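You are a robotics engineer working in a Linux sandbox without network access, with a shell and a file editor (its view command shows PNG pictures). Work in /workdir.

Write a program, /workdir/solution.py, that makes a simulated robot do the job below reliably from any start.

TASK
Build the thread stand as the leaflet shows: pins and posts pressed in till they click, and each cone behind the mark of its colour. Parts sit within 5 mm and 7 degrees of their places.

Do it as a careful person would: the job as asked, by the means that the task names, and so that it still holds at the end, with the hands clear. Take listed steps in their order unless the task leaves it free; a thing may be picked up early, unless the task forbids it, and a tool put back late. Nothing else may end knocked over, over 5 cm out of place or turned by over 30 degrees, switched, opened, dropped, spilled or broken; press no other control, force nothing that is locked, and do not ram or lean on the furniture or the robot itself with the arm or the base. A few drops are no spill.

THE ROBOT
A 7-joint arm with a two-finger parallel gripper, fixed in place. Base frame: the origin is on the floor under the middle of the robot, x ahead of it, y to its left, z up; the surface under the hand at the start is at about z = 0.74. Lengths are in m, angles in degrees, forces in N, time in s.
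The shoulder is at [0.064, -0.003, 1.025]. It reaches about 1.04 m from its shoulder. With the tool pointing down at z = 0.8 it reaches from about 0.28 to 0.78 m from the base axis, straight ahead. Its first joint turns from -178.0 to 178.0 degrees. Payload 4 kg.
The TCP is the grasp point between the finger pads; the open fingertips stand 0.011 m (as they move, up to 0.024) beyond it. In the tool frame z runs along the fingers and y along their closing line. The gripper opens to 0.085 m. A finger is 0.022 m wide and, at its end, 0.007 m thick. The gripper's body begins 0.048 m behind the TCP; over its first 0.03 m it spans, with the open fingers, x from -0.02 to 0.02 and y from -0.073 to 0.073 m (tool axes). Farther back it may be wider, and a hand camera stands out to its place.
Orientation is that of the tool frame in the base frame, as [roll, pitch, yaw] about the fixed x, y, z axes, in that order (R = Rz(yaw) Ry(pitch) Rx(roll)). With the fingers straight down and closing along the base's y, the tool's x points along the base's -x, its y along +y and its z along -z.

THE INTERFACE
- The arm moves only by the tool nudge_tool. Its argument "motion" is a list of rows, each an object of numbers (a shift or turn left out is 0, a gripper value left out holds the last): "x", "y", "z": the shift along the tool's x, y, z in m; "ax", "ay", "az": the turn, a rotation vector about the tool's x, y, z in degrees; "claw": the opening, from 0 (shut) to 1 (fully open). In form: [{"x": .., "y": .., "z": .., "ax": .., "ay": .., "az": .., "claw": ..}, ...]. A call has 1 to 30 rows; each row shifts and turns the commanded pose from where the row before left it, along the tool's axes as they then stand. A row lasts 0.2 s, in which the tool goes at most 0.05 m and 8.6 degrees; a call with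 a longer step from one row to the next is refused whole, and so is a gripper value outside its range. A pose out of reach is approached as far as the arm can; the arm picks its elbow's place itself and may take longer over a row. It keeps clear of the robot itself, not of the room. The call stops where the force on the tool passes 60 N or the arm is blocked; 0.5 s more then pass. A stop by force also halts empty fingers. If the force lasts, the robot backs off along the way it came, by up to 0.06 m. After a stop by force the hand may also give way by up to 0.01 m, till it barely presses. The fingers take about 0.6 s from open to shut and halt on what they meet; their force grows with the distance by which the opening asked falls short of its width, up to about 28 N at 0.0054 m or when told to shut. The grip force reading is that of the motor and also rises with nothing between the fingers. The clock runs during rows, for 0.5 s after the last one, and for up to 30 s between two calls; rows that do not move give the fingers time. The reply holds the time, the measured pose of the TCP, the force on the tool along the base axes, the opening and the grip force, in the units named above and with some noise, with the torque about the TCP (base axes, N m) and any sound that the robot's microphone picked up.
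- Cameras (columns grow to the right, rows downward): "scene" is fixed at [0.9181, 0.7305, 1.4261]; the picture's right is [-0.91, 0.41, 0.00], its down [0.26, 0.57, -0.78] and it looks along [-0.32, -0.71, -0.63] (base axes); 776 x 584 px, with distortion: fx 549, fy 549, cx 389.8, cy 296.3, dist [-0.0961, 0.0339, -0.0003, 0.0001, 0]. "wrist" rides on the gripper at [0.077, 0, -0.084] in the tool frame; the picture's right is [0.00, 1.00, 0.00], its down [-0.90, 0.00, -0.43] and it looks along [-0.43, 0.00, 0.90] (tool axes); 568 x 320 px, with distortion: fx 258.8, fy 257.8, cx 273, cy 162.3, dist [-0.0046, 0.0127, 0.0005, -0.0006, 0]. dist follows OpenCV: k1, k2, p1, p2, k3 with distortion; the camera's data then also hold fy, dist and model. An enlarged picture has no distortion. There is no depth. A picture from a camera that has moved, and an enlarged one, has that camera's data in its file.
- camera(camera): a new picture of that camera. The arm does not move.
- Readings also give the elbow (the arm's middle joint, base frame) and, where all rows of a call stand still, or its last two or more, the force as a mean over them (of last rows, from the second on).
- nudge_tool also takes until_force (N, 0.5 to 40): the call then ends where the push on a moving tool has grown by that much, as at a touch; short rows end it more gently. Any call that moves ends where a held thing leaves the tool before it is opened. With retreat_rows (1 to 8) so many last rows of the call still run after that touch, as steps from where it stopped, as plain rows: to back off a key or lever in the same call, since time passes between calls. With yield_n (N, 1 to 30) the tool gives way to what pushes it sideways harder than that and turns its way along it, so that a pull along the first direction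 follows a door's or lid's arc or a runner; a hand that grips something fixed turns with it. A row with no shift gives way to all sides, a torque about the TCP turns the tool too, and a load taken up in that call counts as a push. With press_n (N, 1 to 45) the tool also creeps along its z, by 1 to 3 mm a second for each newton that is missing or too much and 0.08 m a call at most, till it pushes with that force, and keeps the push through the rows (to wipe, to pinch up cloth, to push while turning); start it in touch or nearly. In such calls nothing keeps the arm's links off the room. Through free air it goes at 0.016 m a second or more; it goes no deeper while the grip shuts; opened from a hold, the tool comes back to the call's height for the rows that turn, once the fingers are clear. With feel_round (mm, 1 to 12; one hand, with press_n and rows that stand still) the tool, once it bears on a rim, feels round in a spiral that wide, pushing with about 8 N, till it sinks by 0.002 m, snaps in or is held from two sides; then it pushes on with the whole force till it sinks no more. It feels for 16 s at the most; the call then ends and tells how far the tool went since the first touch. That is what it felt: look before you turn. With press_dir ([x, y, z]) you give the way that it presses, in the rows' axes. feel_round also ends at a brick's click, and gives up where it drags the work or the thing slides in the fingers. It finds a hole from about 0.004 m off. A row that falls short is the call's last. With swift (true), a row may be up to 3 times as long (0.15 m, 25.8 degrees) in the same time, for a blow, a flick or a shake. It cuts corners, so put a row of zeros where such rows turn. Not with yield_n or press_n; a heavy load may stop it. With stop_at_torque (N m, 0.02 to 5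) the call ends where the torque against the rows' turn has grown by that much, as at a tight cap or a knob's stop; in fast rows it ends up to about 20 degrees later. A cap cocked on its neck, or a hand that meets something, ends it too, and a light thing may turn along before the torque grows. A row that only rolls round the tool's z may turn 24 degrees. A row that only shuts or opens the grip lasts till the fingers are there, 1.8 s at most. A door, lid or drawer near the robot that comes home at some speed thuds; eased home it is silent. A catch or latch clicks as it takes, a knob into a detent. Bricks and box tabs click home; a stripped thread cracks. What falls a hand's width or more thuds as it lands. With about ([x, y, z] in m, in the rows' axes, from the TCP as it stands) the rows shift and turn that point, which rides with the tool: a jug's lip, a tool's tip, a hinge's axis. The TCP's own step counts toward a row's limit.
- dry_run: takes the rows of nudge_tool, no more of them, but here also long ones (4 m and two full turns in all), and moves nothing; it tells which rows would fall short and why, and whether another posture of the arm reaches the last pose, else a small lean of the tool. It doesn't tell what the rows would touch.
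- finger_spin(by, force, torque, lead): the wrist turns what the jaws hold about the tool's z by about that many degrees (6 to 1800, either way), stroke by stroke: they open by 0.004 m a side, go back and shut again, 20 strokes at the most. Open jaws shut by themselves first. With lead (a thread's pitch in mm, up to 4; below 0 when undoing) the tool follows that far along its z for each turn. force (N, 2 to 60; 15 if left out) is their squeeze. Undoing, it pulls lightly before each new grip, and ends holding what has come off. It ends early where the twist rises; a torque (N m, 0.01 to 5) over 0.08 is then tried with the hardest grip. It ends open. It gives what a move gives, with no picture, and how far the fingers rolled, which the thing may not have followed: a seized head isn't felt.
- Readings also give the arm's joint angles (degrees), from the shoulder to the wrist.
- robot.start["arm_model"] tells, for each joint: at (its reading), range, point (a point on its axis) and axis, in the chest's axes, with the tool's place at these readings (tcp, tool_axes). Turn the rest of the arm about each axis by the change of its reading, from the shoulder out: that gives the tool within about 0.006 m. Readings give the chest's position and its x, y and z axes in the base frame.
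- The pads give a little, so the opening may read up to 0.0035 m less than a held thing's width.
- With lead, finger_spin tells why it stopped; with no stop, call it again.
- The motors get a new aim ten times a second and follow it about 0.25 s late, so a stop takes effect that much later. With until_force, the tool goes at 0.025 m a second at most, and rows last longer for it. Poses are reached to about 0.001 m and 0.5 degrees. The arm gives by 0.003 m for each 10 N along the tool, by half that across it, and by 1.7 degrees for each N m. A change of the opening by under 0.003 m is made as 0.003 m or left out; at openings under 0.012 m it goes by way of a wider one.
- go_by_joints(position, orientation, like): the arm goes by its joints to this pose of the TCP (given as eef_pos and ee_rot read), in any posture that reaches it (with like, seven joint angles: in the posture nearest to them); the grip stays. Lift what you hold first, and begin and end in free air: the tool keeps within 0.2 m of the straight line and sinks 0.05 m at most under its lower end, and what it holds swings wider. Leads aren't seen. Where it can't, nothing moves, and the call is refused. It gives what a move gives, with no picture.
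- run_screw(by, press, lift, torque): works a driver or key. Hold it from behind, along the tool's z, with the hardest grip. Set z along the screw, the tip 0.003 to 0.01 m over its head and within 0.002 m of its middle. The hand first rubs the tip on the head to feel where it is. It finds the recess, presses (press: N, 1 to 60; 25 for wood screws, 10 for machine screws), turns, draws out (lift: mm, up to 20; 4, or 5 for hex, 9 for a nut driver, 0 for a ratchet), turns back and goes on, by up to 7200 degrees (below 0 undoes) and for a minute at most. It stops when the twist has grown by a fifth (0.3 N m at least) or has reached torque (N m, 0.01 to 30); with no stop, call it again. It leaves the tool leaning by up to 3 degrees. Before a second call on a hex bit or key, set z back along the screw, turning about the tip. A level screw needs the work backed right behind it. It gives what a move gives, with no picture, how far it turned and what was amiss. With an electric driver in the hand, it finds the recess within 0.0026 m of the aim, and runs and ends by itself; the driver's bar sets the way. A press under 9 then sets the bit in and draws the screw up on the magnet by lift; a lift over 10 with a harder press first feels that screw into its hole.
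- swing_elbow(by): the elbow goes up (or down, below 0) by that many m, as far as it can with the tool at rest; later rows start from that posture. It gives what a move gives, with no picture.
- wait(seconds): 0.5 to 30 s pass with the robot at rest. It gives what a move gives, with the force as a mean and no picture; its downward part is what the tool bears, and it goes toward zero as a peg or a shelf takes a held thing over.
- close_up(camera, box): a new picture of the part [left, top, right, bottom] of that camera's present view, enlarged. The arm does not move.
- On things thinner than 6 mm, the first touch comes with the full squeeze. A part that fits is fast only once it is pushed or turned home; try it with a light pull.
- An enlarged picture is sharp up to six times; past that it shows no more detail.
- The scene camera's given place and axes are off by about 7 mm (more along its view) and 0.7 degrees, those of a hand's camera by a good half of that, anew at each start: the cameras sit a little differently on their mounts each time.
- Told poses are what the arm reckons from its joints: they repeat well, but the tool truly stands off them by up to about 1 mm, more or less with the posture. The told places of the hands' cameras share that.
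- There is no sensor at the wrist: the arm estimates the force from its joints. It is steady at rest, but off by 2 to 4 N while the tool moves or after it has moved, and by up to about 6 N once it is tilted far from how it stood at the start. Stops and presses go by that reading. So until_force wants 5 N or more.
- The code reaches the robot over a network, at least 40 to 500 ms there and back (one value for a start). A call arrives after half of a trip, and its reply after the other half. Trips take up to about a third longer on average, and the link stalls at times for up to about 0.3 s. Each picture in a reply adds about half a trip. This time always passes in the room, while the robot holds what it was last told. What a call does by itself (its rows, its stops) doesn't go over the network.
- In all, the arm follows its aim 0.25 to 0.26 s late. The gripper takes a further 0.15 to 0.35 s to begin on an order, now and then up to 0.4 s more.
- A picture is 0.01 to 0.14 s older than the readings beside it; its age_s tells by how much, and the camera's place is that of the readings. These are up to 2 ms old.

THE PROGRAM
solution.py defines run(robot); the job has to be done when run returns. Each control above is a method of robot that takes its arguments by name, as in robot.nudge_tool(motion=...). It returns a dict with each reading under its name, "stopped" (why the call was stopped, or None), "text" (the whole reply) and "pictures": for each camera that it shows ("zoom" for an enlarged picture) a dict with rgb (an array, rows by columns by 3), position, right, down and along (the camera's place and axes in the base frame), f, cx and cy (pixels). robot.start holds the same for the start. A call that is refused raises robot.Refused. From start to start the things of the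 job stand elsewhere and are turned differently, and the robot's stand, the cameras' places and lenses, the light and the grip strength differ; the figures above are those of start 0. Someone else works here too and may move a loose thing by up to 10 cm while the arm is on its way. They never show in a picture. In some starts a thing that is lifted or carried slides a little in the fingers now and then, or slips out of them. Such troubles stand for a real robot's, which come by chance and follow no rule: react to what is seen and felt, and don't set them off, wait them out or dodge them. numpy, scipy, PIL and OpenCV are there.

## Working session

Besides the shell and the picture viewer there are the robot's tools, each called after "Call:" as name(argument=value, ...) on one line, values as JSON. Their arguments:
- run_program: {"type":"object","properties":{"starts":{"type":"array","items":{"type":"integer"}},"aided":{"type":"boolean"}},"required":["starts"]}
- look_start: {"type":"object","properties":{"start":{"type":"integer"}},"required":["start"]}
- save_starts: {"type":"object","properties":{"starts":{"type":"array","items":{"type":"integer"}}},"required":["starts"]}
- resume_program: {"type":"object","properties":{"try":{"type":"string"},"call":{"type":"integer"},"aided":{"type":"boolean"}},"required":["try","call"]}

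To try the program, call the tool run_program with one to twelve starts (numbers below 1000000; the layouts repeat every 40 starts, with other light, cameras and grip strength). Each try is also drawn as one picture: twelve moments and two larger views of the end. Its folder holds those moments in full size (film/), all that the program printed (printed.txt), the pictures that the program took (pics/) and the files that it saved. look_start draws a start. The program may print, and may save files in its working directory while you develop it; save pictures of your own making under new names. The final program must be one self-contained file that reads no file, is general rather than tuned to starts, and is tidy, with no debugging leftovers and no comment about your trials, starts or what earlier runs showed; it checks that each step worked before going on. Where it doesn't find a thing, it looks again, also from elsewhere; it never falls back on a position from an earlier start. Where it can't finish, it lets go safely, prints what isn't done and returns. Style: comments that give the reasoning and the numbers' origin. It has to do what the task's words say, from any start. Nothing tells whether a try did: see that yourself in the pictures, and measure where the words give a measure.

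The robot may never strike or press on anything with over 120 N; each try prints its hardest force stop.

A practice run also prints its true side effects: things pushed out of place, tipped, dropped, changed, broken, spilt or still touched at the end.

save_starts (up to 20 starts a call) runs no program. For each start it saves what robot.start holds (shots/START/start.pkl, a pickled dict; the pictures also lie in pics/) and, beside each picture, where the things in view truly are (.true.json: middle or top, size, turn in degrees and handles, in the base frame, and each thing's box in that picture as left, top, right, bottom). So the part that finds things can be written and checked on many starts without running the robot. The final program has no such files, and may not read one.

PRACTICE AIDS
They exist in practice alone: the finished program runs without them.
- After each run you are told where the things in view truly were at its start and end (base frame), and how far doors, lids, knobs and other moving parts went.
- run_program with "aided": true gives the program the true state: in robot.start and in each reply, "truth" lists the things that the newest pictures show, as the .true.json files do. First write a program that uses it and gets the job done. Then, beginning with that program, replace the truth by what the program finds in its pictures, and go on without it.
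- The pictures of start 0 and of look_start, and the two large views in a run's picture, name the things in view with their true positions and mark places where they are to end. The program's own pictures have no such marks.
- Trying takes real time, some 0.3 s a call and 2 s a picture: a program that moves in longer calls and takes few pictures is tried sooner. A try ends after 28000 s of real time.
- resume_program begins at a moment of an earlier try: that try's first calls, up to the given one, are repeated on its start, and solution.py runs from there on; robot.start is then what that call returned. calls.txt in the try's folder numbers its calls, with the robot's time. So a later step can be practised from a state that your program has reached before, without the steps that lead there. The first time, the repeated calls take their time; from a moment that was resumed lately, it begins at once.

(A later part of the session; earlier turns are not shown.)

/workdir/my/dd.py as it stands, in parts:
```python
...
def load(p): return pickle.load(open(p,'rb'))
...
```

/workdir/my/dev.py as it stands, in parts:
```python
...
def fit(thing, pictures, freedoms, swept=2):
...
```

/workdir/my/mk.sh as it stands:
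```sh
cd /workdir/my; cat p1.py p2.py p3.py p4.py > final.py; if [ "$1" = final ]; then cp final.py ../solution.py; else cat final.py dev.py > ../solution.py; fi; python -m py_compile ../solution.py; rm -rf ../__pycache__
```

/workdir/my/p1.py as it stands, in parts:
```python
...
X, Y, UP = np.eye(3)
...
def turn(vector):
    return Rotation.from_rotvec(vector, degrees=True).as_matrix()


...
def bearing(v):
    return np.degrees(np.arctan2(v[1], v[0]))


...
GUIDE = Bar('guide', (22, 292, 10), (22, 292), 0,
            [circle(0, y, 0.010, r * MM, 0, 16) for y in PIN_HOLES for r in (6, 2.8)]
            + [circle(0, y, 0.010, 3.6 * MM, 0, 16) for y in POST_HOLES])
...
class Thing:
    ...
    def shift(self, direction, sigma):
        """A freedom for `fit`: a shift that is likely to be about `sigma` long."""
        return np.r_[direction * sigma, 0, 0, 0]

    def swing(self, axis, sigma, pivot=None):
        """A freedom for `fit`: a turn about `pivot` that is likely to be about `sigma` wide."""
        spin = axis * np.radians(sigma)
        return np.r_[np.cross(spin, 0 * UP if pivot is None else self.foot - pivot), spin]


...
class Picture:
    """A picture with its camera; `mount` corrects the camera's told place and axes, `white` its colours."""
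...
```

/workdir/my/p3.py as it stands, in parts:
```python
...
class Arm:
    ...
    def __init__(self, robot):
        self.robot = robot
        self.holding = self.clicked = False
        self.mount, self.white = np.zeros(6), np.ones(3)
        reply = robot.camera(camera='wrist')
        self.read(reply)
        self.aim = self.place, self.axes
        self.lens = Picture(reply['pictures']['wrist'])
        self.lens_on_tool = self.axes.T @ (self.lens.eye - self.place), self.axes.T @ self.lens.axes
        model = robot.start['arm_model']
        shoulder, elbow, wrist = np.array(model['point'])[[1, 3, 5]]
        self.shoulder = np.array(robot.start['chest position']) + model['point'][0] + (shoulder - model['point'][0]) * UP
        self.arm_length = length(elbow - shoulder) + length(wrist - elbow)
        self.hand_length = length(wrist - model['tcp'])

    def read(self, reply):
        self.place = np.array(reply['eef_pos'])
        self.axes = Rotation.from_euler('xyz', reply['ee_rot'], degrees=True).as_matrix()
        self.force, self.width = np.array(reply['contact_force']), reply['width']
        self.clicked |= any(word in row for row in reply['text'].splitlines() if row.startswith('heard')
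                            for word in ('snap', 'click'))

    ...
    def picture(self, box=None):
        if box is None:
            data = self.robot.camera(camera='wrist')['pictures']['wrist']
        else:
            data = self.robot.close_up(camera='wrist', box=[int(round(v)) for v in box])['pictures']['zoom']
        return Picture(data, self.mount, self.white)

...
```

```bash
cd /workdir/my; cat p4.py
```

```text
# ---------------------------------------------------------------- the job

# How each part is held: the height over its foot and the depth behind the fingertips at which its axis
# crosses the pads, and the hand's tilts, best first. Saucers and holders need 30 degrees, so that their
# pin passes between the gripper's body and the camera; holders are taken by their straight lower end.
GRIPS = {PIN: (0.100, 0.024, (15, 28, 40)),
         POST: (0.202, 0.024, (20, 32, 8)),
         SAUCER: (0.010, 0.010, (30, 40)),
         HOLDER: (0.022, 0.014, (30, 42)),
         GUIDE: (0.004, 0.008, (15, 25)),
         **{cone: (0.085, 0.014, (25, 12, 38)) for cone in CONES.values()}}
WIDTHS = {PIN: 0.008, POST: 0.010, SAUCER: 0.054, HOLDER: 0.035, GUIDE: 0.022,
          **{cone: 0.043 for cone in CONES.values()}}
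# The height of each part's foot on the stand, and the height at which it first meets its hole or rod.
PIN_TOP, POST_TOP = ROD_FOOT + PIN.height, ROD_FOOT + POST.height
SEATS = {PIN: (ROD_FOOT, DECK), POST: (ROD_FOOT, DECK), SAUCER: (DECK, PIN_TOP),
         HOLDER: (DECK + SAUCER.height, PIN_TOP), GUIDE: (ROD_FOOT + 0.215, POST_TOP),
         **{cone: (DECK + SAUCER.height, PIN_TOP) for cone in CONES.values()}}
GUIDE_REST = BOARD + 0.008      # the guide comes on two blocks

HOVER = 0.06                    # over a grasp: the fingertips are then clear of the part's top
STATIONS = [(0.55, 0.0), (0.55, 0.28), (0.55, -0.28)]       # their views cover what the arm can reach
FARTHER_STATIONS = [(0.63, 0.18), (0.63, -0.18), (0.48, 0.42), (0.48, -0.42)]
SURVEY_HEIGHT = 1.14
SURVEY_BOX = (95, 0, 473, 213)  # the part of the view that the open fingers leave free
WORK_X = 0.69                   # with the base here, the arm reaches over the posts with its wrist upright
PECKS = [0 * X] + [turn(a * UP) @ X * r for r, turns in ((0.002, range(0, 360, 90)), (0.004, range(0, 360, 45)))
                   for a in turns]          # the chamfers catch from 1.8 mm off


def opening(shape):
    """Wide enough for errors and, round a rod, for the camera to see it between the fingers."""
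    return max(WIDTHS[shape] + 0.014, 0.04)


def upright(axis):
    """The least turn that stands this axis up."""
    normal = np.cross(axis, UP)
    return turn(unit(normal) * np.degrees(np.arctan2(length(normal), axis[2])))


class Builder:
    def __init__(self, robot):
        self.arm = Arm(robot)
        self.base = self.leaflet = None
        self.loose = []         # what stands about on the table
        self.built = []         # (shape, hole) of what is on the stand
        self.held = None        # the part in the hand, in the tool frame
        self.origin = None      # the tool's pose when it took that part

    # ---- keeping clear

    def seat(self, shape, y):
        """The part as it belongs on the stand; its floor is the top of what is stacked around it."""
        foot = self.base.point([HOLE_ROW, y, SEATS[shape][0] - TABLE])
        around = [SEATS[s][0] + s.height for s, at in self.built if at == y and s not in (shape, GUIDE)]
        floor = max(around + [DECK]) if shape in RODS else 0
        return Thing(shape, foot, self.base.axes, floor)

    def clearance(self, poses, balls, ignore=None):
        """The least distance between the balls, carried through the poses, and the things on the table."""
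        places = np.array([place + balls[:, :3] @ axes.T for place, axes in poses])
        things = self.loose + [self.seat(*part) for part in self.built] + [self.base, self.leaflet]
        return min([(t.distance(places) - balls[:, 3]).min() for t in things if t is not None and t is not ignore]
                   + [1.0])

    def travel(self, place, axes, width=None):
        """Up, over and down, as low as is clear. Nothing overhangs here, so rising is always safe."""
        arm = self.arm
        place, start = np.array(place, float), (arm.place, arm.axes)
        balls = np.vstack([hand_balls(arm.width), hand_balls(width or arm.width)])
        if self.held:
            part = self.held.shape.balls()
            part[:, :3] = self.held.point(part[:, :3])
            balls = np.vstack([balls, part, part - [*(arm.axes[2] * 0.015), 0]])     # it may slide down a little
        for margin, inwards in itertools.product((0.018, 0.01, 0.003), (0, 0.06, 0.12)):
            for z in np.arange(min(start[0][2], place[2]), 1.25, 0.015):
                up = np.r_[start[0][:2], max(z, start[0][2])], start[1]
                over = np.r_[place[:2], max(z, place[2])], axes
                middle, middle_axes = between(up, over, [0.5])[0]
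                way = [up, (middle - inwards * X, middle_axes), over] if inwards else [up, over]
                poses = [p for a, b in zip(way, way[1:])
                         for p in between(a, b, np.linspace(0, 1, steps_for(a, b, 0.015, 5) + 1))]
                if min(arm.spare_reach(*pose) for pose in way) < 0.005:
                    break
                if self.clearance(poses, balls) > margin:
                    for pose in way + [(place, axes)]:
                        if pose is over or steps_for(arm.aim, pose, 0.002, 1) > 1:
                            arm.move(*pose, width=None if pose is up else width)
                    return
        raise Trouble('there is no clear way')

    # ---- finding things

    def view_from(self, station):
        self.travel([*station, SURVEY_HEIGHT], hand(0, 25), None if self.held else OPEN)      # looks straight down
        return self.arm.picture(SURVEY_BOX)

    def find_base(self):
        for station in STATIONS + FARTHER_STATIONS:
            picture = self.view_from(station)
            if self.base is None:
                self.arm.white = self.arm.white * white_of(picture)
                picture = self.arm.picture(SURVEY_BOX)
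            base = find_bar(picture, BASE, 'white', TABLE)
            if base is None:
                continue
            turned = Thing(BASE, base.foot, base.axes @ turn(180 * UP))
            if self.base is None and not read_marks(picture, base) and not read_marks(picture, turned):
                continue
            if not read_marks(picture, base) if self.base is None else base.axes[:, 0] @ self.base.axes[:, 0] < 0:
                base = turned
            self.base, _ = fit(base, [picture], on_level(base, 0.002))
            return picture
        raise Trouble('the base was not found')

    def calibrate(self, first):
        """Looks at the base from near and far and from both sides; the side views pass over the posts."""
        pictures = [first]
        for yaw, tilt, offset in ((0, 25, (-0.05, 0, 0.14)), (0, 10, (-0.08, 0, 0.24)),
                                  (55, 35, (-0.04, -0.04, 0.28)), (-55, 35, (-0.04, 0.04, 0.28))):
            self.travel(self.base.foot + offset, hand(yaw, tilt))
            pictures.append(self.arm.close_up(self.base.point(BASE.sides[:, :3]), 0.01))
        mount = find_mount(pictures, self.base)
        if mount is None:
            raise Trouble('the holes of the base were not seen well enough to calibrate the camera')
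        self.arm.mount = mount
        self.base, _ = fit(self.base, pictures, on_level(self.base, 0.003))
        self.marks = read_marks(pictures[1], self.base) or read_marks(first, self.base)

    def check_base(self, pictures):
        """Follows the base if it has shifted a little; tells whether it is still about there."""
        base, share = fit(self.base, pictures, on_level(self.base, 0.002))
        if share > 0.4:
            self.base = base
        return share > 0.4

    def measure_rod(self, shape, foot, picture):
        """A rod in the socket or hole at `foot`, in which it can lean by 5 degrees."""
        rod = Thing(shape, foot, floor=foot[2] + SOCKET.height)
        pivot = foot + 0.011 * UP
        return fit(rod, [picture], [rod.swing(X, 2, pivot), rod.swing(Y, 2, pivot)] + on_level(rod, 0.0003))

    def survey(self, station):
        """Renews what is known about the loose things in view of the station."""
        picture = self.view_from(station)
        self.loose = [t for t in self.loose if t.shape in RODS + (SOCKET,)
                      or not picture.shows(np.vstack([t.point(t.shape.spine), t.top]), 25).all()]
        guide = None if self.count(GUIDE) else find_bar(picture, GUIDE, 'teal', GUIDE_REST)
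        self.loose += [guide] if guide else []
        for shape in LOOKS:
            others = [t for t in self.loose if t.shape not in RODS] + [self.seat(*part) for part in self.built]
            for thing in find_standing(picture, shape, others + [self.base]):
                if shape is not SOCKET:
                    self.loose.append(thing)
                elif self.count(PIN) < len(PIN_HOLES) or self.count(POST) < len(POST_HOLES):
                    self.examine_socket(thing)

    def examine_socket(self, socket):
        """Makes sure that this is a socket, and sees what stands in it."""
        picture = self.arm.close_up([socket.foot, socket.foot + PIN.height * UP], 0.025)
        socket, share = fit(socket, [picture], on_level(socket, 0.003))
        if share > 0.55:
            rod, share = max((self.measure_rod(shape, socket.foot, picture) for shape in RODS), key=lambda r: r[1])
            self.loose += [socket, rod] if share > 0.55 else [socket]

    def count(self, shape):
        return sum(t.shape is shape for t in self.loose) + sum(s is shape for s, _ in self.built)

    def candidates(self, shape):
        """The loose parts of this shape; if none is known, it looks for one from everywhere."""
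        for station in STATIONS[::-1] + FARTHER_STATIONS:
            if any(t.shape is shape for t in self.loose):
                break
            self.survey(station)
        return [t for t in self.loose if t.shape is shape]

    # ---- the base

    def draw_base_near(self):
        """Hooks the open fingers over the base's far side and slides it to where the arm can build on it."""
        arm = self.arm

        def hook(x, y, height):
            # As upright as the arm reaches, since leaning fingers climb onto the base.
            tilt = max(np.degrees(np.arcsin((x - arm.shoulder[0] - arm.arm_length + 0.035) / arm.hand_length)), -2)
            axes = hand(0, tilt)
            return np.array([x, y, TABLE + height + 0.011 * (abs(axes[2, 0]) - axes[2, 2])]), axes

        for _ in range(3):
            self.travel(self.base.foot + [-0.05, 0, 0.16], hand(0, 25), OPEN)
            if not self.check_base([arm.picture()]):
                self.find_base()
            x, y, _ = self.base.foot
            if x < WORK_X + 0.012:
                return
            side = BASE.size[0] / 2
            self.travel(*hook(x + side + 0.02, y, 0.045), OPEN)
            if not arm.move(*hook(x + side + 0.02, y, 0.003), step=0.015, touch=8):
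                for goal in np.linspace(x + side + 0.008, WORK_X + side, 4):
                    arm.move(*hook(goal, y, 0.003 if goal > x + side else 0.0), step=0.008, loaded=True)
                arm.move(arm.place + 0.008 * X, step=0.01, loaded=True)
                self.base.foot[0] = arm.place[0] - side - 0.019
            arm.move(arm.place + 0.05 * UP, loaded=True)
        raise Trouble('the base did not come within reach')

    # ---- taking a part

    def grasps(self, part):
        """Tool poses that hold the part, each with how unhandy it is."""
        height, depth, tilts = GRIPS[part.shape]
        tip = fingertip(WIDTHS[part.shape])
        if part.shape is GUIDE:
            frames = [part.axes @ turn(a * UP) for a in (90, -90)]
        else:
            frames = [upright(part.axes[:, 2]).T @ turn(a * UP) for a in range(-105, 106, 15)]
        for (rank, tilt), frame in itertools.product(enumerate(tilts), frames):
            axes = frame @ hand(0, tilt)
            place = part.point(height * UP) - (tip - depth) * axes[:, 2]
            lowest = (place + tip * axes[:, 2])[2] - 0.011 * abs(axes[2, 0])
            support = BOARD if part.foot[2] > BOARD - 0.004 else TABLE
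            place[2] += max(support + 0.0012 - lowest, 0)       # fingertips that touch the board would drag it
            off_line = abs(bearing(turn(-bearing(part.foot) * UP) @ frame[:, 0]))
            if abs(bearing(frame[:, 0])) < 110:
                yield place, axes, 0.003 * rank + 0.00003 * off_line

    def best_pose(self, options, widths, rise, ignore=None):
        """Of (place, axes, cost), the one that is most in the clear and in reach on its way down by `rise`."""
        balls = np.vstack([hand_balls(w) for w in widths])
        best = None
        for place, axes, cost in options:
            spare = self.arm.spare_reach(place + (rise + 0.02) * UP, axes)
            if spare > 0.008:
                poses = [(place + z * UP, axes) for z in np.linspace(0, rise, int(rise / 0.015) + 2)]
                room = self.clearance(poses, balls, ignore)
                worth = min(room, 0.012) + 0.1 * min(spare, 0.04) - cost
                if room > 0.001 and (best is None or worth > best[0]):
                    best = worth, place, axes
        return best

    def plan_grasp(self, part):
        widths = opening(part.shape), WIDTHS[part.shape]
        return self.best_pose(self.grasps(part), widths, HOVER, ignore=part)

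    def measure_loose(self, part):
        """The part as a close look shows it; None if it isn't there."""
        if part.shape in RODS:
            picture = self.arm.close_up([part.foot + SOCKET.height * UP, part.top], 0.014)
            socket = Thing(SOCKET, part.foot)
            socket, share = fit(socket, [picture], on_level(socket, 0.002))
            seen, share = self.measure_rod(part.shape, (socket if share > 0.45 else part).foot, picture)
            return seen if share > 0.55 else None
        picture = self.arm.close_up(part.point(part.shape.balls()[:, :3]), 0.015)
        freedoms = on_level(part, 0.004) + [part.shift(UP, 0.003), part.swing(X, 0.3), part.swing(Y, 0.3)]
        seen, share = fit(part, [picture], freedoms)
        return seen if share > 0.6 else None

    def fetch(self, shape):
        """Takes up a part of this shape."""
        arm = self.arm
        plans = [(self.plan_grasp(part), part) for part in self.candidates(shape)]
        if not any(plan for plan, _ in plans):
            raise Trouble('the hand cannot get at one' if plans else 'none was found')
        (_, place, axes), part = max((p for p in plans if p[0]), key=lambda p: p[0][0])
        for _ in range(4):
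            self.travel(place + HOVER * UP, axes, opening(shape))
            seen = self.measure_loose(part)
            self.loose.remove(part)
            if seen is None:
                raise Trouble('it is no longer where it was')
            self.loose.append(seen)
            shifted, part = length(seen.top - part.top), seen
            if shifted < 0.004:
                break
            # It may still be on the move, and may now stand near something else.
            _, place, axes = self.plan_grasp(part) or (0, place, axes)
        else:
            raise Trouble('it keeps moving')
        place, axes, _ = min(self.grasps(part), key=lambda g: length(turn_vector(g[1].T @ axes)))
        arm.move(place + HOVER * UP, axes)
        self.loose.remove(part)
        if arm.move(place, step=0.007, touch=7) and arm.place[2] > place[2] + 0.004:
            raise Trouble('the fingers met something on the way down')
        arm.grip(0)
        if abs(arm.width - WIDTHS[shape]) > 0.0035:
            raise Trouble('the fingers did not close on it')
        arm.holding, self.origin = arm.width, (arm.place, arm.axes)
        # The pads centre the part between them and square it to themselves.
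        foot, axes = arm.axes.T @ (part.foot - arm.place), arm.axes.T @ part.axes
        square = (Rotation.align_vectors(axes[:, [2]].T * [1, 0, 1], axes[:, [2]].T)[0]).as_matrix()
        self.held = Thing(shape, foot * [1, 0, 1], square @ axes)
        arm.move(arm.place + 0.035 * part.axes[:, 2], step=0.01, loaded=True)

    def carried(self):
        arm = self.arm
        return Thing(self.held.shape, arm.place + arm.axes @ self.held.foot, arm.axes @ self.held.axes)

    def measure_held(self):
        """Sees how the part sits in the fingers now: it can slide down and swing between the pads."""
        arm, part = self.arm, self.carried()
        picture = arm.close_up(part.point(part.shape.balls()[:, :3]), 0.012)
        across = arm.axes[:, 1]
        freedoms = [part.shift(UP, 0.008), part.shift(np.cross(across, UP), 0.001), part.shift(across, 0.0004),
                    part.swing(across, 1.0, arm.place), part.swing(np.cross(across, UP), 0.1, arm.place)]
        part, share = fit(part, [picture], freedoms + ([part.swing(UP, 0.5)] if part.shape is GUIDE else []))
        if share > 0.45:
            self.held = Thing(part.shape, arm.axes.T @ (part.foot - arm.place), arm.axes.T @ part.axes)

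    # ---- putting it on the stand

    def pose_for(self, foot, axes, heading=None):
        """The tool pose nearest to `axes` that has the held part upright on `foot`, and its y along `heading`."""
        axes = upright(axes @ self.held.axes[:, 2]) @ axes
        if heading is not None:
            axes = turn(((bearing(heading) - bearing(axes @ self.held.axes[:, 1]) + 90) % 180 - 90) * UP) @ axes
        return foot - axes @ self.held.foot, axes

    def plan_release(self, y):
        """The tool's axes in which the hand has most room to lower the part on its seat and to open."""
        shape = self.held.shape
        foot, axes = self.seat(shape, y).foot, self.arm.axes
        heading = self.base.axes[:, 1] if shape is GUIDE else None
        level = upright(axes @ self.held.axes[:, 2]) @ axes
        level = turn(-bearing(-level[:, 1] @ turn(-90 * UP)) * UP) @ level
        yaws = (-90, 90) if shape is GUIDE else range(-60, 61, 10)
        options = [(*self.pose_for(foot, turn(yaw * UP) @ level, heading), 0.00006 * abs(yaw) + 1e-6 * yaw)
                   for yaw in yaws]
        rise = SEATS[shape][1] - SEATS[shape][0] + 0.02
        best = self.best_pose(options, (opening(shape), WIDTHS[shape]), rise)
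        if best is None:
            raise Trouble('the hand has no room at its place')
        return best[2]

    def sight(self, target_of, y, axes, aside):
        """Holds the part beside and over a hole or a rod's tip and measures that; gives its middle."""
        arm, shape = self.arm, self.held.shape
        for _ in range(2):
            middle = self.base.point([HOLE_ROW, y, SEATS[shape][1] - TABLE])
            self.travel(*self.pose_for(middle + aside + 0.035 * UP, axes))
            if self.check_base([arm.picture()]) and length(self.base.point([HOLE_ROW, y, 0])[:2] - middle[:2]) < 0.01:
                break
            self.find_base()
        target = target_of(y)
        freedoms = on_level(target, 0.0006)
        if target.shape in RODS:
            freedoms = [target.swing(X, 0.4), target.swing(Y, 0.4)] + on_level(target, 0.0005)
        seen, share = fit(target, [arm.close_up(target.top, 0.012)], freedoms)
        return (seen if share > 0.45 else target).top

    def line_up(self, y):
        """Measures the held part and what it goes on or in; gives the tool's pose at which they meet."""
        shape, axes = self.held.shape, self.plan_release(y)
        outward = unit(axes[:, 0] * [1, 1, 0])
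        if shape is GUIDE:
            aside = -0.04 * outward - 0.035 * unit(self.base.foot * [1, 1, 0])
            ends = [self.sight(lambda at: self.seat(POST, at), at, axes, aside) for at in POST_HOLES]
            self.measure_held()
            return self.pose_for(np.mean(ends, 0), axes, ends[0] - ends[1])
        target_of = (lambda at: hole(self.base, at)) if shape in RODS else (lambda at: self.seat(PIN, at))
        middle = self.sight(target_of, y, axes, -(shape.r.max() + 0.014) * outward)
        self.measure_held()
        return self.pose_for(middle, axes)

    def insert(self, y):
        """Lowers the held part on its seat by touch; if it lands on a rim, it feels round for the way in."""
        arm, shape = self.arm, self.held.shape
        meeting, axes = self.line_up(y)
        depth = SEATS[shape][1] - SEATS[shape][0]
        arm.move(meeting + 0.03 * UP, axes)
        arm.clicked = False
        for peck in PECKS:
            arm.settle(meeting + peck + 0.006 * UP, axes)
            for _ in range(2):      # the force estimate drifts, so a stop on the way down gets a second go
                arm.move(meeting + peck - (depth + 0.008) * UP, step=0.007, touch=6)
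                sunk = meeting[2] - arm.place[2]
                if not 0.007 < sunk < depth - 0.007:
                    break
            if sunk > 0.007 or arm.clicked:
                break
            arm.move([*arm.place[:2], meeting[2] + 0.006], step=0.007, loaded=True)
        else:
            raise Trouble('it does not find its way in')
        if shape in RODS:
            self.press()
        elif sunk < depth - 0.007:
            raise Trouble('it sticks on the way down')

    def press(self):
        """Pushes the rod in steps of about 3 N till it clicks, against the arm's drift under the load."""
        arm = self.arm
        start = arm.place
        while not arm.clicked and arm.force[2] < 45 and arm.aim[0][2] > start[2] - 0.045:
            drift = (arm.place - start) * [1, 1, 0]
            arm.move(arm.aim[0] - 0.8 * drift - 0.0025 * UP, step=0.005, loaded=True)
        arm.move([*start[:2], arm.place[2]], step=0.01, loaded=True)
        if not arm.clicked:
            raise Trouble('it does not click')

    def let_go(self):
        """Opens and rises straight up till the fingers are clear of the part and of its pin."""
        arm, part = self.arm, self.carried()
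        self.held = None
        arm.grip(opening(part.shape))
        arm.move([*arm.place[:2], max(part.top[2], SEATS[part.shape][1]) + 0.04], step=0.02, loaded=True)

    def is_seated(self, shape, y):
        """Looks whether the part is on its seat, to within 4 mm."""
        part = self.seat(shape, y)
        above = np.r_[part.foot[:2], max(part.top[2], SEATS[shape][1]) + (0.09 if shape is GUIDE else 0.05)]
        self.travel(above - 0.01 * X, hand(0, 25), opening(shape))
        picture = self.arm.close_up(part.point(shape.balls()[:, :3]), 0.01)
        freedoms = [part.shift(UP, 0.004)] + on_level(part, 0.0005 if shape in RODS else 0.001)
        seen, share = fit(part, [picture], freedoms, swept=3)
        return share > 0.5 and length(seen.top - part.top) < 0.004

    def install(self, shape, y):
        """Puts one part on the stand, starting afresh from whatever a mishap has left."""
        arm = self.arm
        for _ in range(7):
            try:
                if self.held is None:
                    self.fetch(shape)
                self.insert(y)
                self.let_go()
                if not self.is_seated(shape, y):
                    raise Trouble('it is not on its seat')
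                self.built.append((shape, y))
                return
            except Trouble as trouble:
                print(f'{shape.name}: {trouble}; trying again')
                if not arm.holding:
                    self.held = None
                    arm.grip(opening(shape))
                arm.move([*arm.place[:2], arm.place[2] + 0.04], step=0.02, loaded=True)
                if self.held is None:
                    self.survey(min(STATIONS, key=lambda s: length(s - arm.place[:2])))
        raise Trouble(f'the {shape.name} could not be put in place')

    def steps(self):
        """The leaflet's steps in their order. The far post goes first, so that none is carried over another."""
        return ([(shape, y) for shape in (PIN, SAUCER, HOLDER) for y in PIN_HOLES]
                + [(CONES[self.marks[y]], y) for y in PIN_HOLES[::-1]]
                + [(POST, y) for y in POST_HOLES] + [(GUIDE, 0.0)])

    def build(self):
        self.arm.unfold()
        first = self.find_base()
        self.leaflet = find_leaflet(self.arm.picture(), self.base)
        self.calibrate(first)
        for station in STATIONS[::-1][:2]:
            self.survey(station)
        self.draw_base_near()
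        for shape, y in self.steps():
            self.install(shape, y)
        self.travel([*STATIONS[0], SURVEY_HEIGHT], hand(0, 25))


def run(robot):
    builder = Builder(robot)
    try:
        builder.build()
        print('The thread stand is built.')
    except Trouble as trouble:
        print('Not finished:', trouble)
```

```bash
cd /workdir/my; cat dev.py; cat dd.py; cat last.sh; cat mont.py; ls /workdir /workdir/runs
```

```text
# ======== DEV ONLY ========
import pickle, time, traceback, os, sys
np.set_printoptions(precision=4, suppress=True, linewidth=200)
_L = open('log.txt', 'w'); _S = dict(n=0, truth=[], t=0, pic=0, calls=0)
def _log(*a): print('%5.0f c%d' % (_S['t'], _S['calls']), *a, file=_L, flush=True)
_SH = {'spool pin': PIN, 'tall post': POST, 'felted saucer': SAUCER, 'cone holder': HOLDER, 'thread guide': GUIDE, 'thread stand base': BASE, **{c + ' overlocker cone': s for c, s in CONES.items()}}
class _Spy:
    def __init__(s, r): s.r = r; s.start = r.start; s.Refused = r.Refused
    def __getattr__(s, k):
        def f(**a):
            o = getattr(s.r, k)(**a); _S['calls'] += 1
            _S['t'] = o.get('t', _S['t']); _S['truth'] = o.get('truth', _S['truth'])
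            h = [l for l in o['text'].split('\n') if l.startswith('heard')]
            if (o.get('stopped') or h) and 'eef_pos' in o: _log('   .', (o['stopped'] or '')[:60], h or '', o['eef_pos'], 'F', o['contact_force'], 'w', o['width'])
            return o
        return f
def _err(t):
    c = t.point(t.shape.height / 2 * UP)
    T = [k for k in _S['truth'] if _SH.get(k['name']) is t.shape]
    if not T: return ''
    k = min(T, key=lambda k: length(c - k['centre']))
    return 'err %s tilt %s' % (((c - k['centre']) * 1e3).round(1), k['tilt'])
_fit = fit
def fit(thing, pictures, freedoms, swept=2):
    t, q = _fit(thing, pictures, freedoms, swept); who = sys._getframe(1).f_code.co_name
    if who not in ('find_mount',):
        _S['n'] += 1
        _log(' f%d' % _S['n'], who, t.shape.name, 'q %.2f' % q, t.foot, 'd', ((t.top - thing.top) * 1e3).round(1), 'lean %.1f' % t.lean, _err(t))
        p = pictures[-1]; im = np.ascontiguousarray(np.clip(p.rgb, 0, 255).astype(np.uint8)[:, :, ::-1])
        for u in p.outline(t)[1]: cv2.circle(im, tuple(int(v * 16) for v in u), 10, (255, 0, 255), -1, cv2.LINE_AA, 4)
        os.makedirs('f', exist_ok=True); cv2.imwrite('f/%d.jpg' % _S['n'], im)
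        pickle.dump((thing.shape.name, thing.foot, thing.axes, thing.floor, np.array(freedoms), swept, [(p.data, p.mount_, p.white_) for p in pictures[-1:]], _S['truth'], who), open('f/%d.pkl' % _S['n'], 'wb'))
    return t, q
_pi = Picture.__init__
def _pinit(s, data, mount=np.zeros(6), white=np.ones(3)): _pi(s, data, mount, white); s.data, s.mount_, s.white_ = data, mount, white
Picture.__init__ = _pinit
def _wrap(name, show=lambda b, r: ''):
    f = getattr(Builder, name)
    def g(b, *a, **k):
        t0 = time.process_time()
        try: r = f(b, *a, **k)
        except Trouble as e:
            if not getattr(e, 'seen', 0): _log('!!', name, e, b.arm.place); e.seen = 1
            raise
        _log(name, *[getattr(x, 'name', x) for x in a if not callable(x)][:2], show(b, r), 'cpu %.1f' % (time.process_time() - t0)); return r
    setattr(Builder, name, g)
_wrap('install'); _wrap('calibrate', lambda b, r: (b.arm.mount, b.marks, b.leaflet.foot)); _wrap('draw_base_near', lambda b, r: b.base.foot)
_wrap('survey', lambda b, r: ' '.join('%s(%.0f,%.0f)' % (t.shape.name[:3], *t.foot[:2] * 1e3) for t in b.loose))
_wrap('fetch', lambda b, r: 'yaw %.0f w %.4f' % (bearing(b.arm.axes[:, 0]), b.arm.width)); _wrap('insert', lambda b, r: 'yaw %.0f %s' % (bearing(b.arm.axes[:, 0]), _err(b.carried())))
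_run = run
def run(robot):
    try: _run(_Spy(robot))
    except Exception: traceback.print_exc(file=_L); _L.flush(); print(traceback.format_exc()[-500:])
from p1 import *
import pickle,glob
np.set_printoptions(precision=4,suppress=True,linewidth=160)
def load(p): return pickle.load(open(p,'rb'))
def draw(pic,things,k=1):
    im=np.ascontiguousarray(np.clip(pic.rgb,0,255).astype(np.uint8)[:,:,::-1]); im=cv2.resize(im,None,fx=k,fy=k,interpolation=cv2.INTER_CUBIC)
    for t in things:
        _,uv,n,s=pic.outline(t)
        for a,b in zip((uv+.5)*k-.5,n):
            cv2.line(im,tuple((a*16).astype(int)),tuple(((a+3*b)*16).astype(int)),(255,0,255),1,cv2.LINE_AA,4)
    return im
def tile(ims,cols,out='a.png',w=None):
    h=max(i.shape[0] for i in ims);W=max(i.shape[1] for i in ims)
    ims=[np.pad(i,((0,h-i.shape[0]),(0,W-i.shape[1]),(0,0))) for i in ims]; ims+=[0*ims[0]]*(-len(ims)%cols)
    im=np.vstack([np.hstack(ims[i:i+cols]) for i in range(0,len(ims),cols)])
    if w: im=cv2.resize(im,(w,im.shape[0]*w//im.shape[1]),interpolation=cv2.INTER_AREA)
    cv2.imwrite(out,im)
SH={'spool pin':PIN,'tall post':POST,'felted saucer':SAUCER,'cone holder':HOLDER,'thread guide':GUIDE,'thread stand base':BASE,**{c+' overlocker cone':s for c,s in CONES.items()}}
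def things(truth): return [Thing(SH[t['name']],[*t['centre'][:2],t['foot_top_z'][0]],turn((t['yaw']-90)*UP)) for t in truth]
def flat(t,s=.002): return [t.shift(X,s),t.shift(Y,s)]+([t.swing(UP,1)] if isinstance(t.shape,Bar) else [])
ls -d /workdir/runs/* | tail -1
import sys,cv2,numpy as np,glob
# usage: mont.py out cols width files...
out,cols,w=sys.argv[1],int(sys.argv[2]),int(sys.argv[3]);fs=sys.argv[4:]
I=[]
for f in fs:
    im=cv2.imread(f);im=cv2.resize(im,(w,int(im.shape[0]*w/im.shape[1])),interpolation=cv2.INTER_AREA if w<im.shape[1] else cv2.INTER_CUBIC)
    cv2.putText(im,f.split('/')[-1][:-4],(3,14),0,0.5,(255,0,255),1);I.append(im)
rows=[]
for k in range(0,len(I),cols):
    r=I[k:k+cols];h=max(i.shape[0] for i in r)
    r=[np.vstack([i,np.zeros((h-i.shape[0],w,3),np.uint8)]) for i in r]+[np.zeros((h,w,3),np.uint8)]*(cols-len(r))
    rows.append(np.hstack(r))
cv2.imwrite(out,np.vstack(rows))
/workdir:
my
pics
runs
shots
solution.py
start0

/workdir/runs:
002_start1
004_start2
005_start3
006_start3
007_start3
008_start3
009_start3
010_start3
011_start3
012_start100
012_start101
012_start102
012_start103
012_start104
012_start105
012_start106
012_start107
012_start108
012_start109
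013_start11
013_start16
013_start2
013_start21
013_start22
013_start32
013_start34
013_start7
014_start3
```

```bash
cd /workdir/my; python - <<'E'
import re
s=open('p3.py').read()
s=s.replace("""        reply = robot.camera(camera='wrist')
        self.read(reply)
        self.aim = self.place, self.axes
        self.lens = Picture(reply['pictures']['wrist'])
""","""        self.read(robot.start)
        self.aim = self.place, self.axes
        self.lens = self.picture()
""")
open('p3.py','w').write(s)
E
python - <<'E'
import pickle,glob
f=sorted(glob.glob('/workdir/shots/*/start.pkl'))[0]
s=pickle.load(open(f,'rb'))
print(f,list(s.keys()))
print(s['arm_model']); print(s['chest position'])
print(s['text'][:600])
E
sh mk.sh
```

```text
/workdir/shots/0/start.pkl ['stopped', 'text', 't', 'eef_pos', 'ee_rot', 'contact_force', 'ft_torque', 'width', 'gripper_force', 'joint angles', 'elbow', 'chest position', 'chest axes', 'pictures', 'arm_model']
{'at': [50.03, 15.55, 0.23, 87.67, -0.07, 76.77, 130.28], 'range': [[-175.0, 175.0], [-126.0, 126.0], [-175.0, 175.0], [2.0, 145.0], [-175.0, 175.0], [-117.0, 117.0], [-175.0, 175.0]], 'point': [[0.06, 0.0, -0.1284], [0.0641, -0.0035, 0.0], [0.1052, 0.0357, 0.2027], [0.1366, 0.083, 0.4054], [0.2627, 0.2421, 0.3577], [0.3292, 0.321, 0.3335], [0.329, 0.3211, 0.166]], 'axis': [[0.0, 0.0, 1.0], [-0.7663, 0.6424, 0.0], [-0.1722, -0.2054, -0.9634], [-0.7639, 0.6454, -0.0011], [-0.6284, -0.7435, 0.2286], [-0.7637, 0.6456, 0.0001], [-0.0001, -0.0002, 1.0]], 'slides': [False, False, False, False, False, False, False], 'tcp': [0.3291, 0.3211, 0.024], 'tool_axes': [[-1.0, -0.0012, -0.0001], [-0.0012, 1.0, 0.0002], [0.0001, 0.0002, -1.0]]}
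[-0.0001, -0.0001, 1.0248]
t: 0.0
eef_pos: [0.3293, 0.321, 1.0487]
ee_rot: [-180.0, 0.0, -179.9]
contact_force: [0.1, 0.0, 0.0]
ft_torque: [0.02, 0.01, -0.01]
width: 0.0852
gripper_force: 0.1
joint angles: [50.0, 15.6, 0.2, 87.7, -0.1, 76.8, 130.3]
elbow: [0.1368, 0.083, 1.4297]
chest position: [-0.0001, -0.0001, 1.0248]
chest axes: [[1.0, 0.0, 0.0], [0.0, 1.0, 0.0], [0.0, 0.0, 1.0]]
```

Call:
run_program(starts=[3], aided=true)

```text
start 3: the program ran to its end; ended at 131 s after 82 calls; force stops 0; side effects: ts pin0 is still touched; picture: runs/015_start3/film.png
truly, at the start (base frame, m): thread stand base middle [0.75, -0.01, 0.751], turned 90.0 degrees; felted saucer middle [0.75, -0.225, 0.753], turned 90.0 degrees; cone holder middle [0.75, 0.247, 0.768], turned 90.0 degrees; red overlocker cone middle [0.66, 0.327, 0.803], turned 90.0 degrees; felted saucer middle [0.66, -0.225, 0.753], turned 90.0 degrees; cone holder middle [0.66, 0.247, 0.768], turned 90.0 degrees; yellow overlocker cone middle [0.57, 0.327, 0.803], turned 90.0 degrees; felted saucer middle [0.57, -0.225, 0.753], turned 90.0 degrees; cone holder middle [0.57, 0.247, 0.768], turned 90.0 degrees; blue overlocker cone middle [0.75, 0.327, 0.803], turned 90.0 degrees; thread guide middle [0.66, -0.365, 0.761], turned 180.0 degrees; spool pin middle [0.75, 0.187, 0.81], turned 90.0 degrees; spool pin middle [0.66, 0.187, 0.81], turned 90.0 degrees; spool pin middle [0.57, 0.187, 0.81], turned 90.0 degrees; tall post middle [0.69, -0.305, 0.864], turned 90.0 degrees; tall post middle [0.59, -0.305, 0.864], turned 90.0 degrees
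truly, at the end (base frame, m): thread stand base middle [0.689, -0.01, 0.751], turned 90.0 degrees; felted saucer middle [0.75, -0.225, 0.753], turned 90.0 degrees; cone holder middle [0.75, 0.246, 0.768], turned 90.0 degrees; red overlocker cone middle [0.66, 0.327, 0.803], turned 90.0 degrees; felted saucer middle [0.66, -0.225, 0.753], turned 90.0 degrees; cone holder middle [0.66, 0.247, 0.768], turned 90.0 degrees; yellow overlocker cone middle [0.57, 0.327, 0.803], turned 90.0 degrees; felted saucer middle [0.57, -0.225, 0.753], turned 90.0 degrees; cone holder middle [0.57, 0.247, 0.768], turned 90.0 degrees; blue overlocker cone middle [0.75, 0.326, 0.803], turned 90.0 degrees; thread guide middle [0.66, -0.365, 0.761], turned 180.0 degrees; spool pin middle [0.75, 0.186, 1.067], turned 90.0 degrees; spool pin middle [0.685, 0.068, 0.811], turned -155.0 degrees; spool pin middle [0.57, 0.187, 0.81], turned 90.0 degrees; tall post middle [0.69, -0.305, 0.864], turned 90.0 degrees; tall post middle [0.59, -0.305, 0.864], turned 90.0 degrees
pin: there is no clear way; trying again
pin: there is no clear way; trying again
pin: there is no clear way; trying again
pin: there is no clear way; trying again
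pin: there is no clear way; trying again
pin: there is no clear way; trying again
pin: there is no clear way; trying again
Not finished: the pin could not be put in place
```

```bash
cd /workdir; cat runs/015_start3/log.txt | cut -c1-260
```

```text
   11 c6  f1 find_bar base q 1.00 [ 0.7481 -0.0057  0.74  ] d [0.8 1.5 0. ] lean 0.0 err [-1.9  4.3  0. ] tilt 0
   11 c6  f2 find_base base q 1.00 [ 0.7481 -0.0057  0.74  ] d [-0.  0.  0.] lean 0.0 err [-1.9  4.3  0. ] tilt 0
   28 c15  f3 calibrate base q 0.84 [ 0.7499 -0.0112  0.74  ] d [ 1.9 -5.5  0. ] lean 0.0 err [-0.1 -1.2  0. ] tilt 0
   28 c15 calibrate <<run_path>.Picture object at 0x7ff9dae59f90> (array([ 0.0008, -0.0013, -0.0014,  0.0002,  0.009 , -0.0013]), {-0.078: 'red', 0.0: 'yellow', 0.078: 'blue'}, array([0.4861, 0.    , 0.74  ])) cpu 0.5
   32 c17  f4 find_bar guide q 0.91 [ 0.6597 -0.3667  0.756 ] d [ 0.2 -0.6  0. ] lean 0.0 err [-0.3 -1.7  0. ] tilt 0
   32 c18  f5 examine_socket socket q 0.82 [ 0.6892 -0.3069  0.748 ] d [-1.9 -0.8  0. ] lean 0.0 
   32 c18  f6 measure_rod pin q 0.26 [ 0.6893 -0.3069  0.748 ] d [-1.3 -0.8 -0. ] lean 0.8 err [  28.5 -494.3    0.5] tilt 0
   32 c18  f7 measure_rod post q 0.73 [ 0.6893 -0.3069  0.748 ] d [-1.5  0.4 -0. ] lean 0.4 err [-1.6 -1.7  0.5] tilt 0
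   32 c19  f8 examine_socket socket q 0.81 [ 0.5897 -0.3068  0.748 ] d [-0.8 -0.7  0. ] lean 0.0 
   32 c19  f9 measure_rod pin q 0.36 [ 0.5894 -0.3059  0.748 ] d [  2.7 -10.2  -0.5] lean 5.3 err [  20.9 -498.4    0.2] tilt 0
   32 c19  f10 measure_rod post q 0.73 [ 0.5896 -0.3068  0.748 ] d [ 0.2 -0.  -0. ] lean 0.1 err [-0.2 -1.8  0.5] tilt 0
   32 c20  f11 examine_socket socket q 0.17 [ 0.5251 -0.3175  0.748 ] d [-2.4  0.6  0. ] lean 0.0 
   32 c20 survey (0.55, -0.28) gui(660,-367) sau(570,-227) sau(660,-227) sau(750,-227) soc(689,-307) pos(689,-307) soc(590,-307) pos(590,-307) cpu 2.6
   40 c23  f12 examine_socket socket q 0.83 [0.7497 0.1866 0.748 ] d [-0.5 -4.9  0. ] lean 0.0 
   40 c23  f13 measure_rod pin q 0.81 [0.7497 0.1867 0.748 ] d [ 0.8 -0.4 -0. ] lean 0.4 err [ 0.1 -0.6  0.5] tilt 0
   40 c23  f14 measure_rod post q 0.29 [0.7497 0.1867 0.748 ] d [-1.1 -2.1 -0. ] lean 0.6 err [ 59.1 490.6   0.5] tilt 0
   40 c24  f15 examine_socket socket q 0.92 [0.6601 0.1867 0.748 ] d [-0.1 -6.3  0. ] lean 0.0 
   40 c24  f16 measure_rod pin q 0.80 [0.66   0.1868 0.748 ] d [ 0.4 -0.5 -0. ] lean 0.3 err [ 0.2 -0.5  0.5] tilt 0
   40 c24  f17 measure_rod post q 0.21 [0.6603 0.1862 0.748 ] d [-4.6 12.1 -0.4] lean 3.3 err [-32.1 497.5   0.3] tilt 0
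   40 c25  f18 examine_socket socket q 0.81 [0.5703 0.1866 0.748 ] d [-1.4  1.   0. ] lean 0.0 
   40 c25  f19 measure_rod pin q 0.87 [0.5703 0.1866 0.748 ] d [ 0.  -0.5 -0. ] lean 0.2 err [ 0.3 -0.7  0.5] tilt 0
   40 c25  f20 measure_rod post q 0.14 [0.5701 0.1855 0.748 ] d [ 1.1 23.2 -1.3] lean 6.0 err [-19.3 502.6  -0.1] tilt 0
   40 c25 survey (0.55, 0.28) gui(660,-367) sau(570,-227) sau(660,-227) sau(750,-227) soc(689,-307) pos(689,-307) soc(590,-307) pos(590,-307) red(661,326) yel(571,326) blu(751,326) hol(570,246) hol(660,247) hol(749,247) soc(750,187) pin(750,187) soc(660,187) p
   46 c27  f21 check_base base q 0.96 [ 0.7497 -0.0107  0.74  ] d [-0.2  0.5  0. ] lean 0.0 err [-0.3 -0.7  0. ] tilt 0
   62 c37  f22 check_base base q 0.96 [ 0.689 -0.011  0.74 ] d [ 1.2 -0.3  0. ] lean 0.0 err [-0. -1.  0.] tilt 0
   62 c37 draw_base_near [ 0.689 -0.011  0.74 ] cpu 0.1
   66 c41  f23 measure_loose socket q 0.78 [0.6607 0.1859 0.748 ] d [ 0.7 -0.9  0. ] lean 0.0 
   66 c41  f24 measure_rod pin q 0.85 [0.6608 0.1858 0.748 ] d [-0.3 -0.2 -0. ] lean 0.1 err [ 0.6 -1.3  0.5] tilt 0
   74 c45 fetch pin yaw 15 w 0.0076 cpu 0.4
   82 c49  f25 check_base base q 0.46 [ 0.689  -0.0104  0.74  ] d [0.  0.6 0. ] lean 0.0 err [ 0.  -0.4  0. ] tilt 0
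   82 c50  f26 sight hole q 0.94 [0.6858 0.0679 0.762 ] d [0.9 0.3 0. ] lean 0.0 
   82 c51  f27 measure_held pin q 0.61 [0.6989 0.0516 0.7912] d [ 0.3  0.3 -6.3] lean 1.5 err [ 0.7 -0.2 -6.3] tilt 0
   90 c57    . stopped in row 7: the force on the tool changed by as much a  [0.6854, 0.0672, 0.8558] F [1.7, -0.9, -2.4] w 0.0076
   97 c63    .  ['heard: snap'] [0.6855, 0.0675, 0.849] F [-0.8, -1.2, 10.4] w 0.0076
   98 c64 insert 0.078 yaw 130 err [ 1.1  0.6 -6.7] tilt 0 cpu 0.2
  108 c69  f28 is_seated pin q 0.87 [0.6848 0.0664 0.7486] d [-0.1 -1.2  0.6] lean 0.0 err [-0.2 -1.6  0.1] tilt 0
  108 c69 install pin 0.078  cpu 0.7
  110 c71  f29 measure_loose socket q 0.78 [0.7509 0.1857 0.748 ] d [ 1.2 -1.   0. ] lean 0.0 
  110 c71  f30 measure_rod pin q 0.85 [0.7509 0.1857 0.748 ] d [-0.2 -0.2 -0. ] lean 0.1 err [ 0.8 -1.4  0.5] tilt 0
  118 c75 fetch pin yaw 15 w 0.0076 cpu 0.3
  118 c75 !! insert there is no clear way [0.7515 0.1863 0.8827]
  120 c76 !! insert there is no clear way [0.7522 0.1865 0.9225]
  121 c77 !! insert there is no clear way [0.7532 0.187  0.9626]
  123 c78 !! insert there is no clear way [0.7537 0.1876 1.0028]
  125 c79 !! insert there is no clear way [0.7543 0.1877 1.0423]
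  126 c80 !! insert there is no clear way [0.7546 0.1874 1.0816]
  127 c81 !! insert there is no clear way [0.7534 0.1872 1.0935]
  131 c82 !! install the pin could not be put in place [0.7503 0.1859 1.1041]
```

```bash
cd /workdir/runs/015_start3/f; python /workdir/my/mont.py /workdir/my/a.png 2 700 24.jpg 25.jpg 26.jpg 27.jpg 28.jpg 3.jpg
```

```text
(no output)
```

View /workdir/my/a.png

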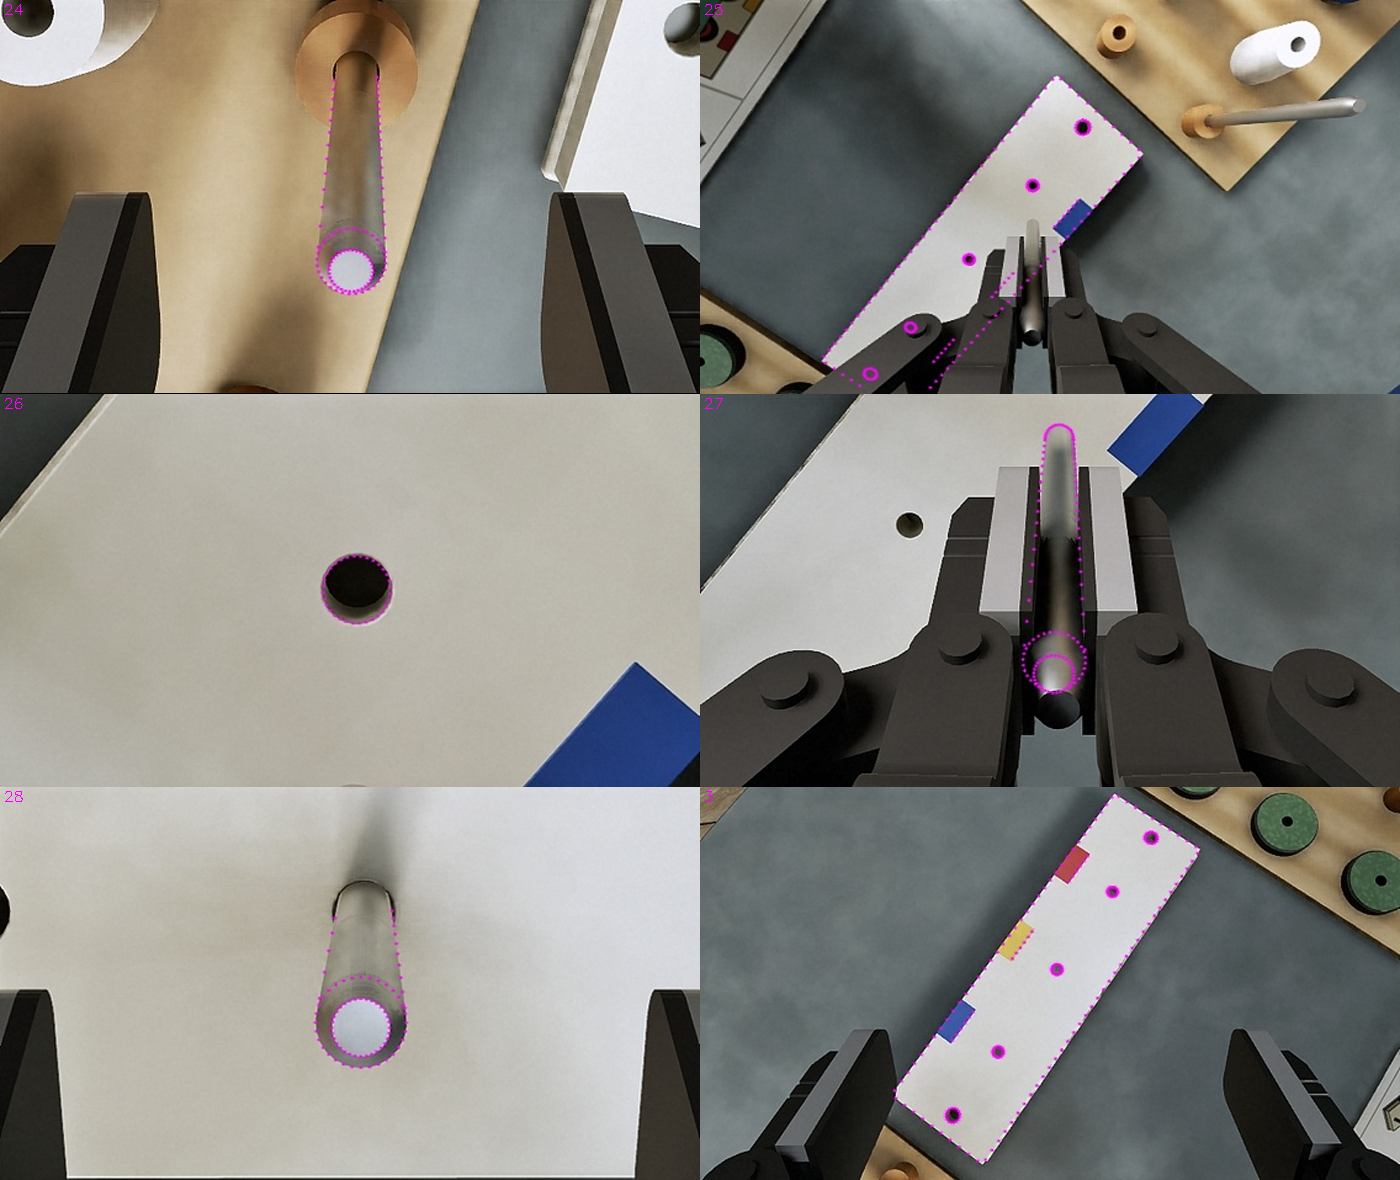

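```bash
cd /workdir/my; python - <<'E'
s=open('p4.py').read()
s=s.replace("level = turn(-bearing(-level[:, 1] @ turn(-90 * UP)) * UP) @ level","level = turn(-bearing(level[:, 0]) * UP) @ level")
s=s.replace("""        freedoms = [part.shift(UP, 0.008), part.shift(np.cross(across, UP), 0.001), part.shift(across, 0.0004),
                    part.swing(across, 1.0, arm.place), part.swing(np.cross(across, UP), 0.1, arm.place)]
        part, share = fit(part, [picture], freedoms + ([part.swing(UP, 0.5)] if part.shape is GUIDE else []))
""","""        freedoms = [part.shift(UP, 0.008), part.shift(np.cross(across, UP), 0.0005), part.shift(across, 0.0004),
                    part.swing(across, 0.5, arm.place), part.swing(np.cross(across, UP), 0.1, arm.place)]
        part, share = fit(part, [picture], freedoms + ([part.swing(UP, 0.5)] if part.shape is GUIDE else []), 1)
""")
open('p4.py','w').write(s)
s=open('dev.py').read()
s=s.replace("if not callable(x)][:2]","if not callable(x) and not isinstance(x, Picture)][:2]")
open('dev.py','w').write(s)
E
sh mk.sh
```

```text
(no output)
```

Call:
run_program(starts=[3], aided=true)

```text
start 3: the program ran to its end; ended at 818 s after 478 calls; force stops 0; side effects: none; picture: runs/016_start3/film.png
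truly, at the start (base frame, m): thread stand base middle [0.75, -0.01, 0.751], turned 90.0 degrees; felted saucer middle [0.75, -0.225, 0.753], turned 90.0 degrees; cone holder middle [0.75, 0.247, 0.768], turned 90.0 degrees; red overlocker cone middle [0.66, 0.327, 0.803], turned 90.0 degrees; felted saucer middle [0.66, -0.225, 0.753], turned 90.0 degrees; cone holder middle [0.66, 0.247, 0.768], turned 90.0 degrees; yellow overlocker cone middle [0.57, 0.327, 0.803], turned 90.0 degrees; felted saucer middle [0.57, -0.225, 0.753], turned 90.0 degrees; cone holder middle [0.57, 0.247, 0.768], turned 90.0 degrees; blue overlocker cone middle [0.75, 0.327, 0.803], turned 90.0 degrees; thread guide middle [0.66, -0.365, 0.761], turned 180.0 degrees; spool pin middle [0.75, 0.187, 0.81], turned 90.0 degrees; spool pin middle [0.66, 0.187, 0.81], turned 90.0 degrees; spool pin middle [0.57, 0.187, 0.81], turned 90.0 degrees; tall post middle [0.69, -0.305, 0.864], turned 90.0 degrees; tall post middle [0.59, -0.305, 0.864], turned 90.0 degrees
truly, at the end (base frame, m): thread stand base middle [0.688, -0.01, 0.751], turned 90.0 degrees; felted saucer middle [0.686, 0.067, 0.767], turned 105.0 degrees; red overlocker cone middle [0.685, -0.089, 0.828], turned 59.0 degrees; felted saucer middle [0.685, -0.011, 0.767], turned 105.0 degrees; yellow overlocker cone middle [0.685, -0.011, 0.828], turned 50.0 degrees; felted saucer middle [0.685, -0.089, 0.767], turned 119.0 degrees; blue overlocker cone middle [0.685, 0.067, 0.828], turned 48.0 degrees; thread guide middle [0.685, -0.011, 0.968], turned 90.0 degrees; tall post middle [0.684, -0.145, 0.865], turned 120.0 degrees; tall post middle [0.685, 0.125, 0.865], turned 120.0 degrees; cone board middle [0.66,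 0.264, 0.754], turned 90.0 degrees
guide: it is not on its seat; trying again
guide: none was found; trying again
guide: none was found; trying again
guide: the arm did not get there: it fell short; trying again
Not finished: the arm did not get there: it fell short
```

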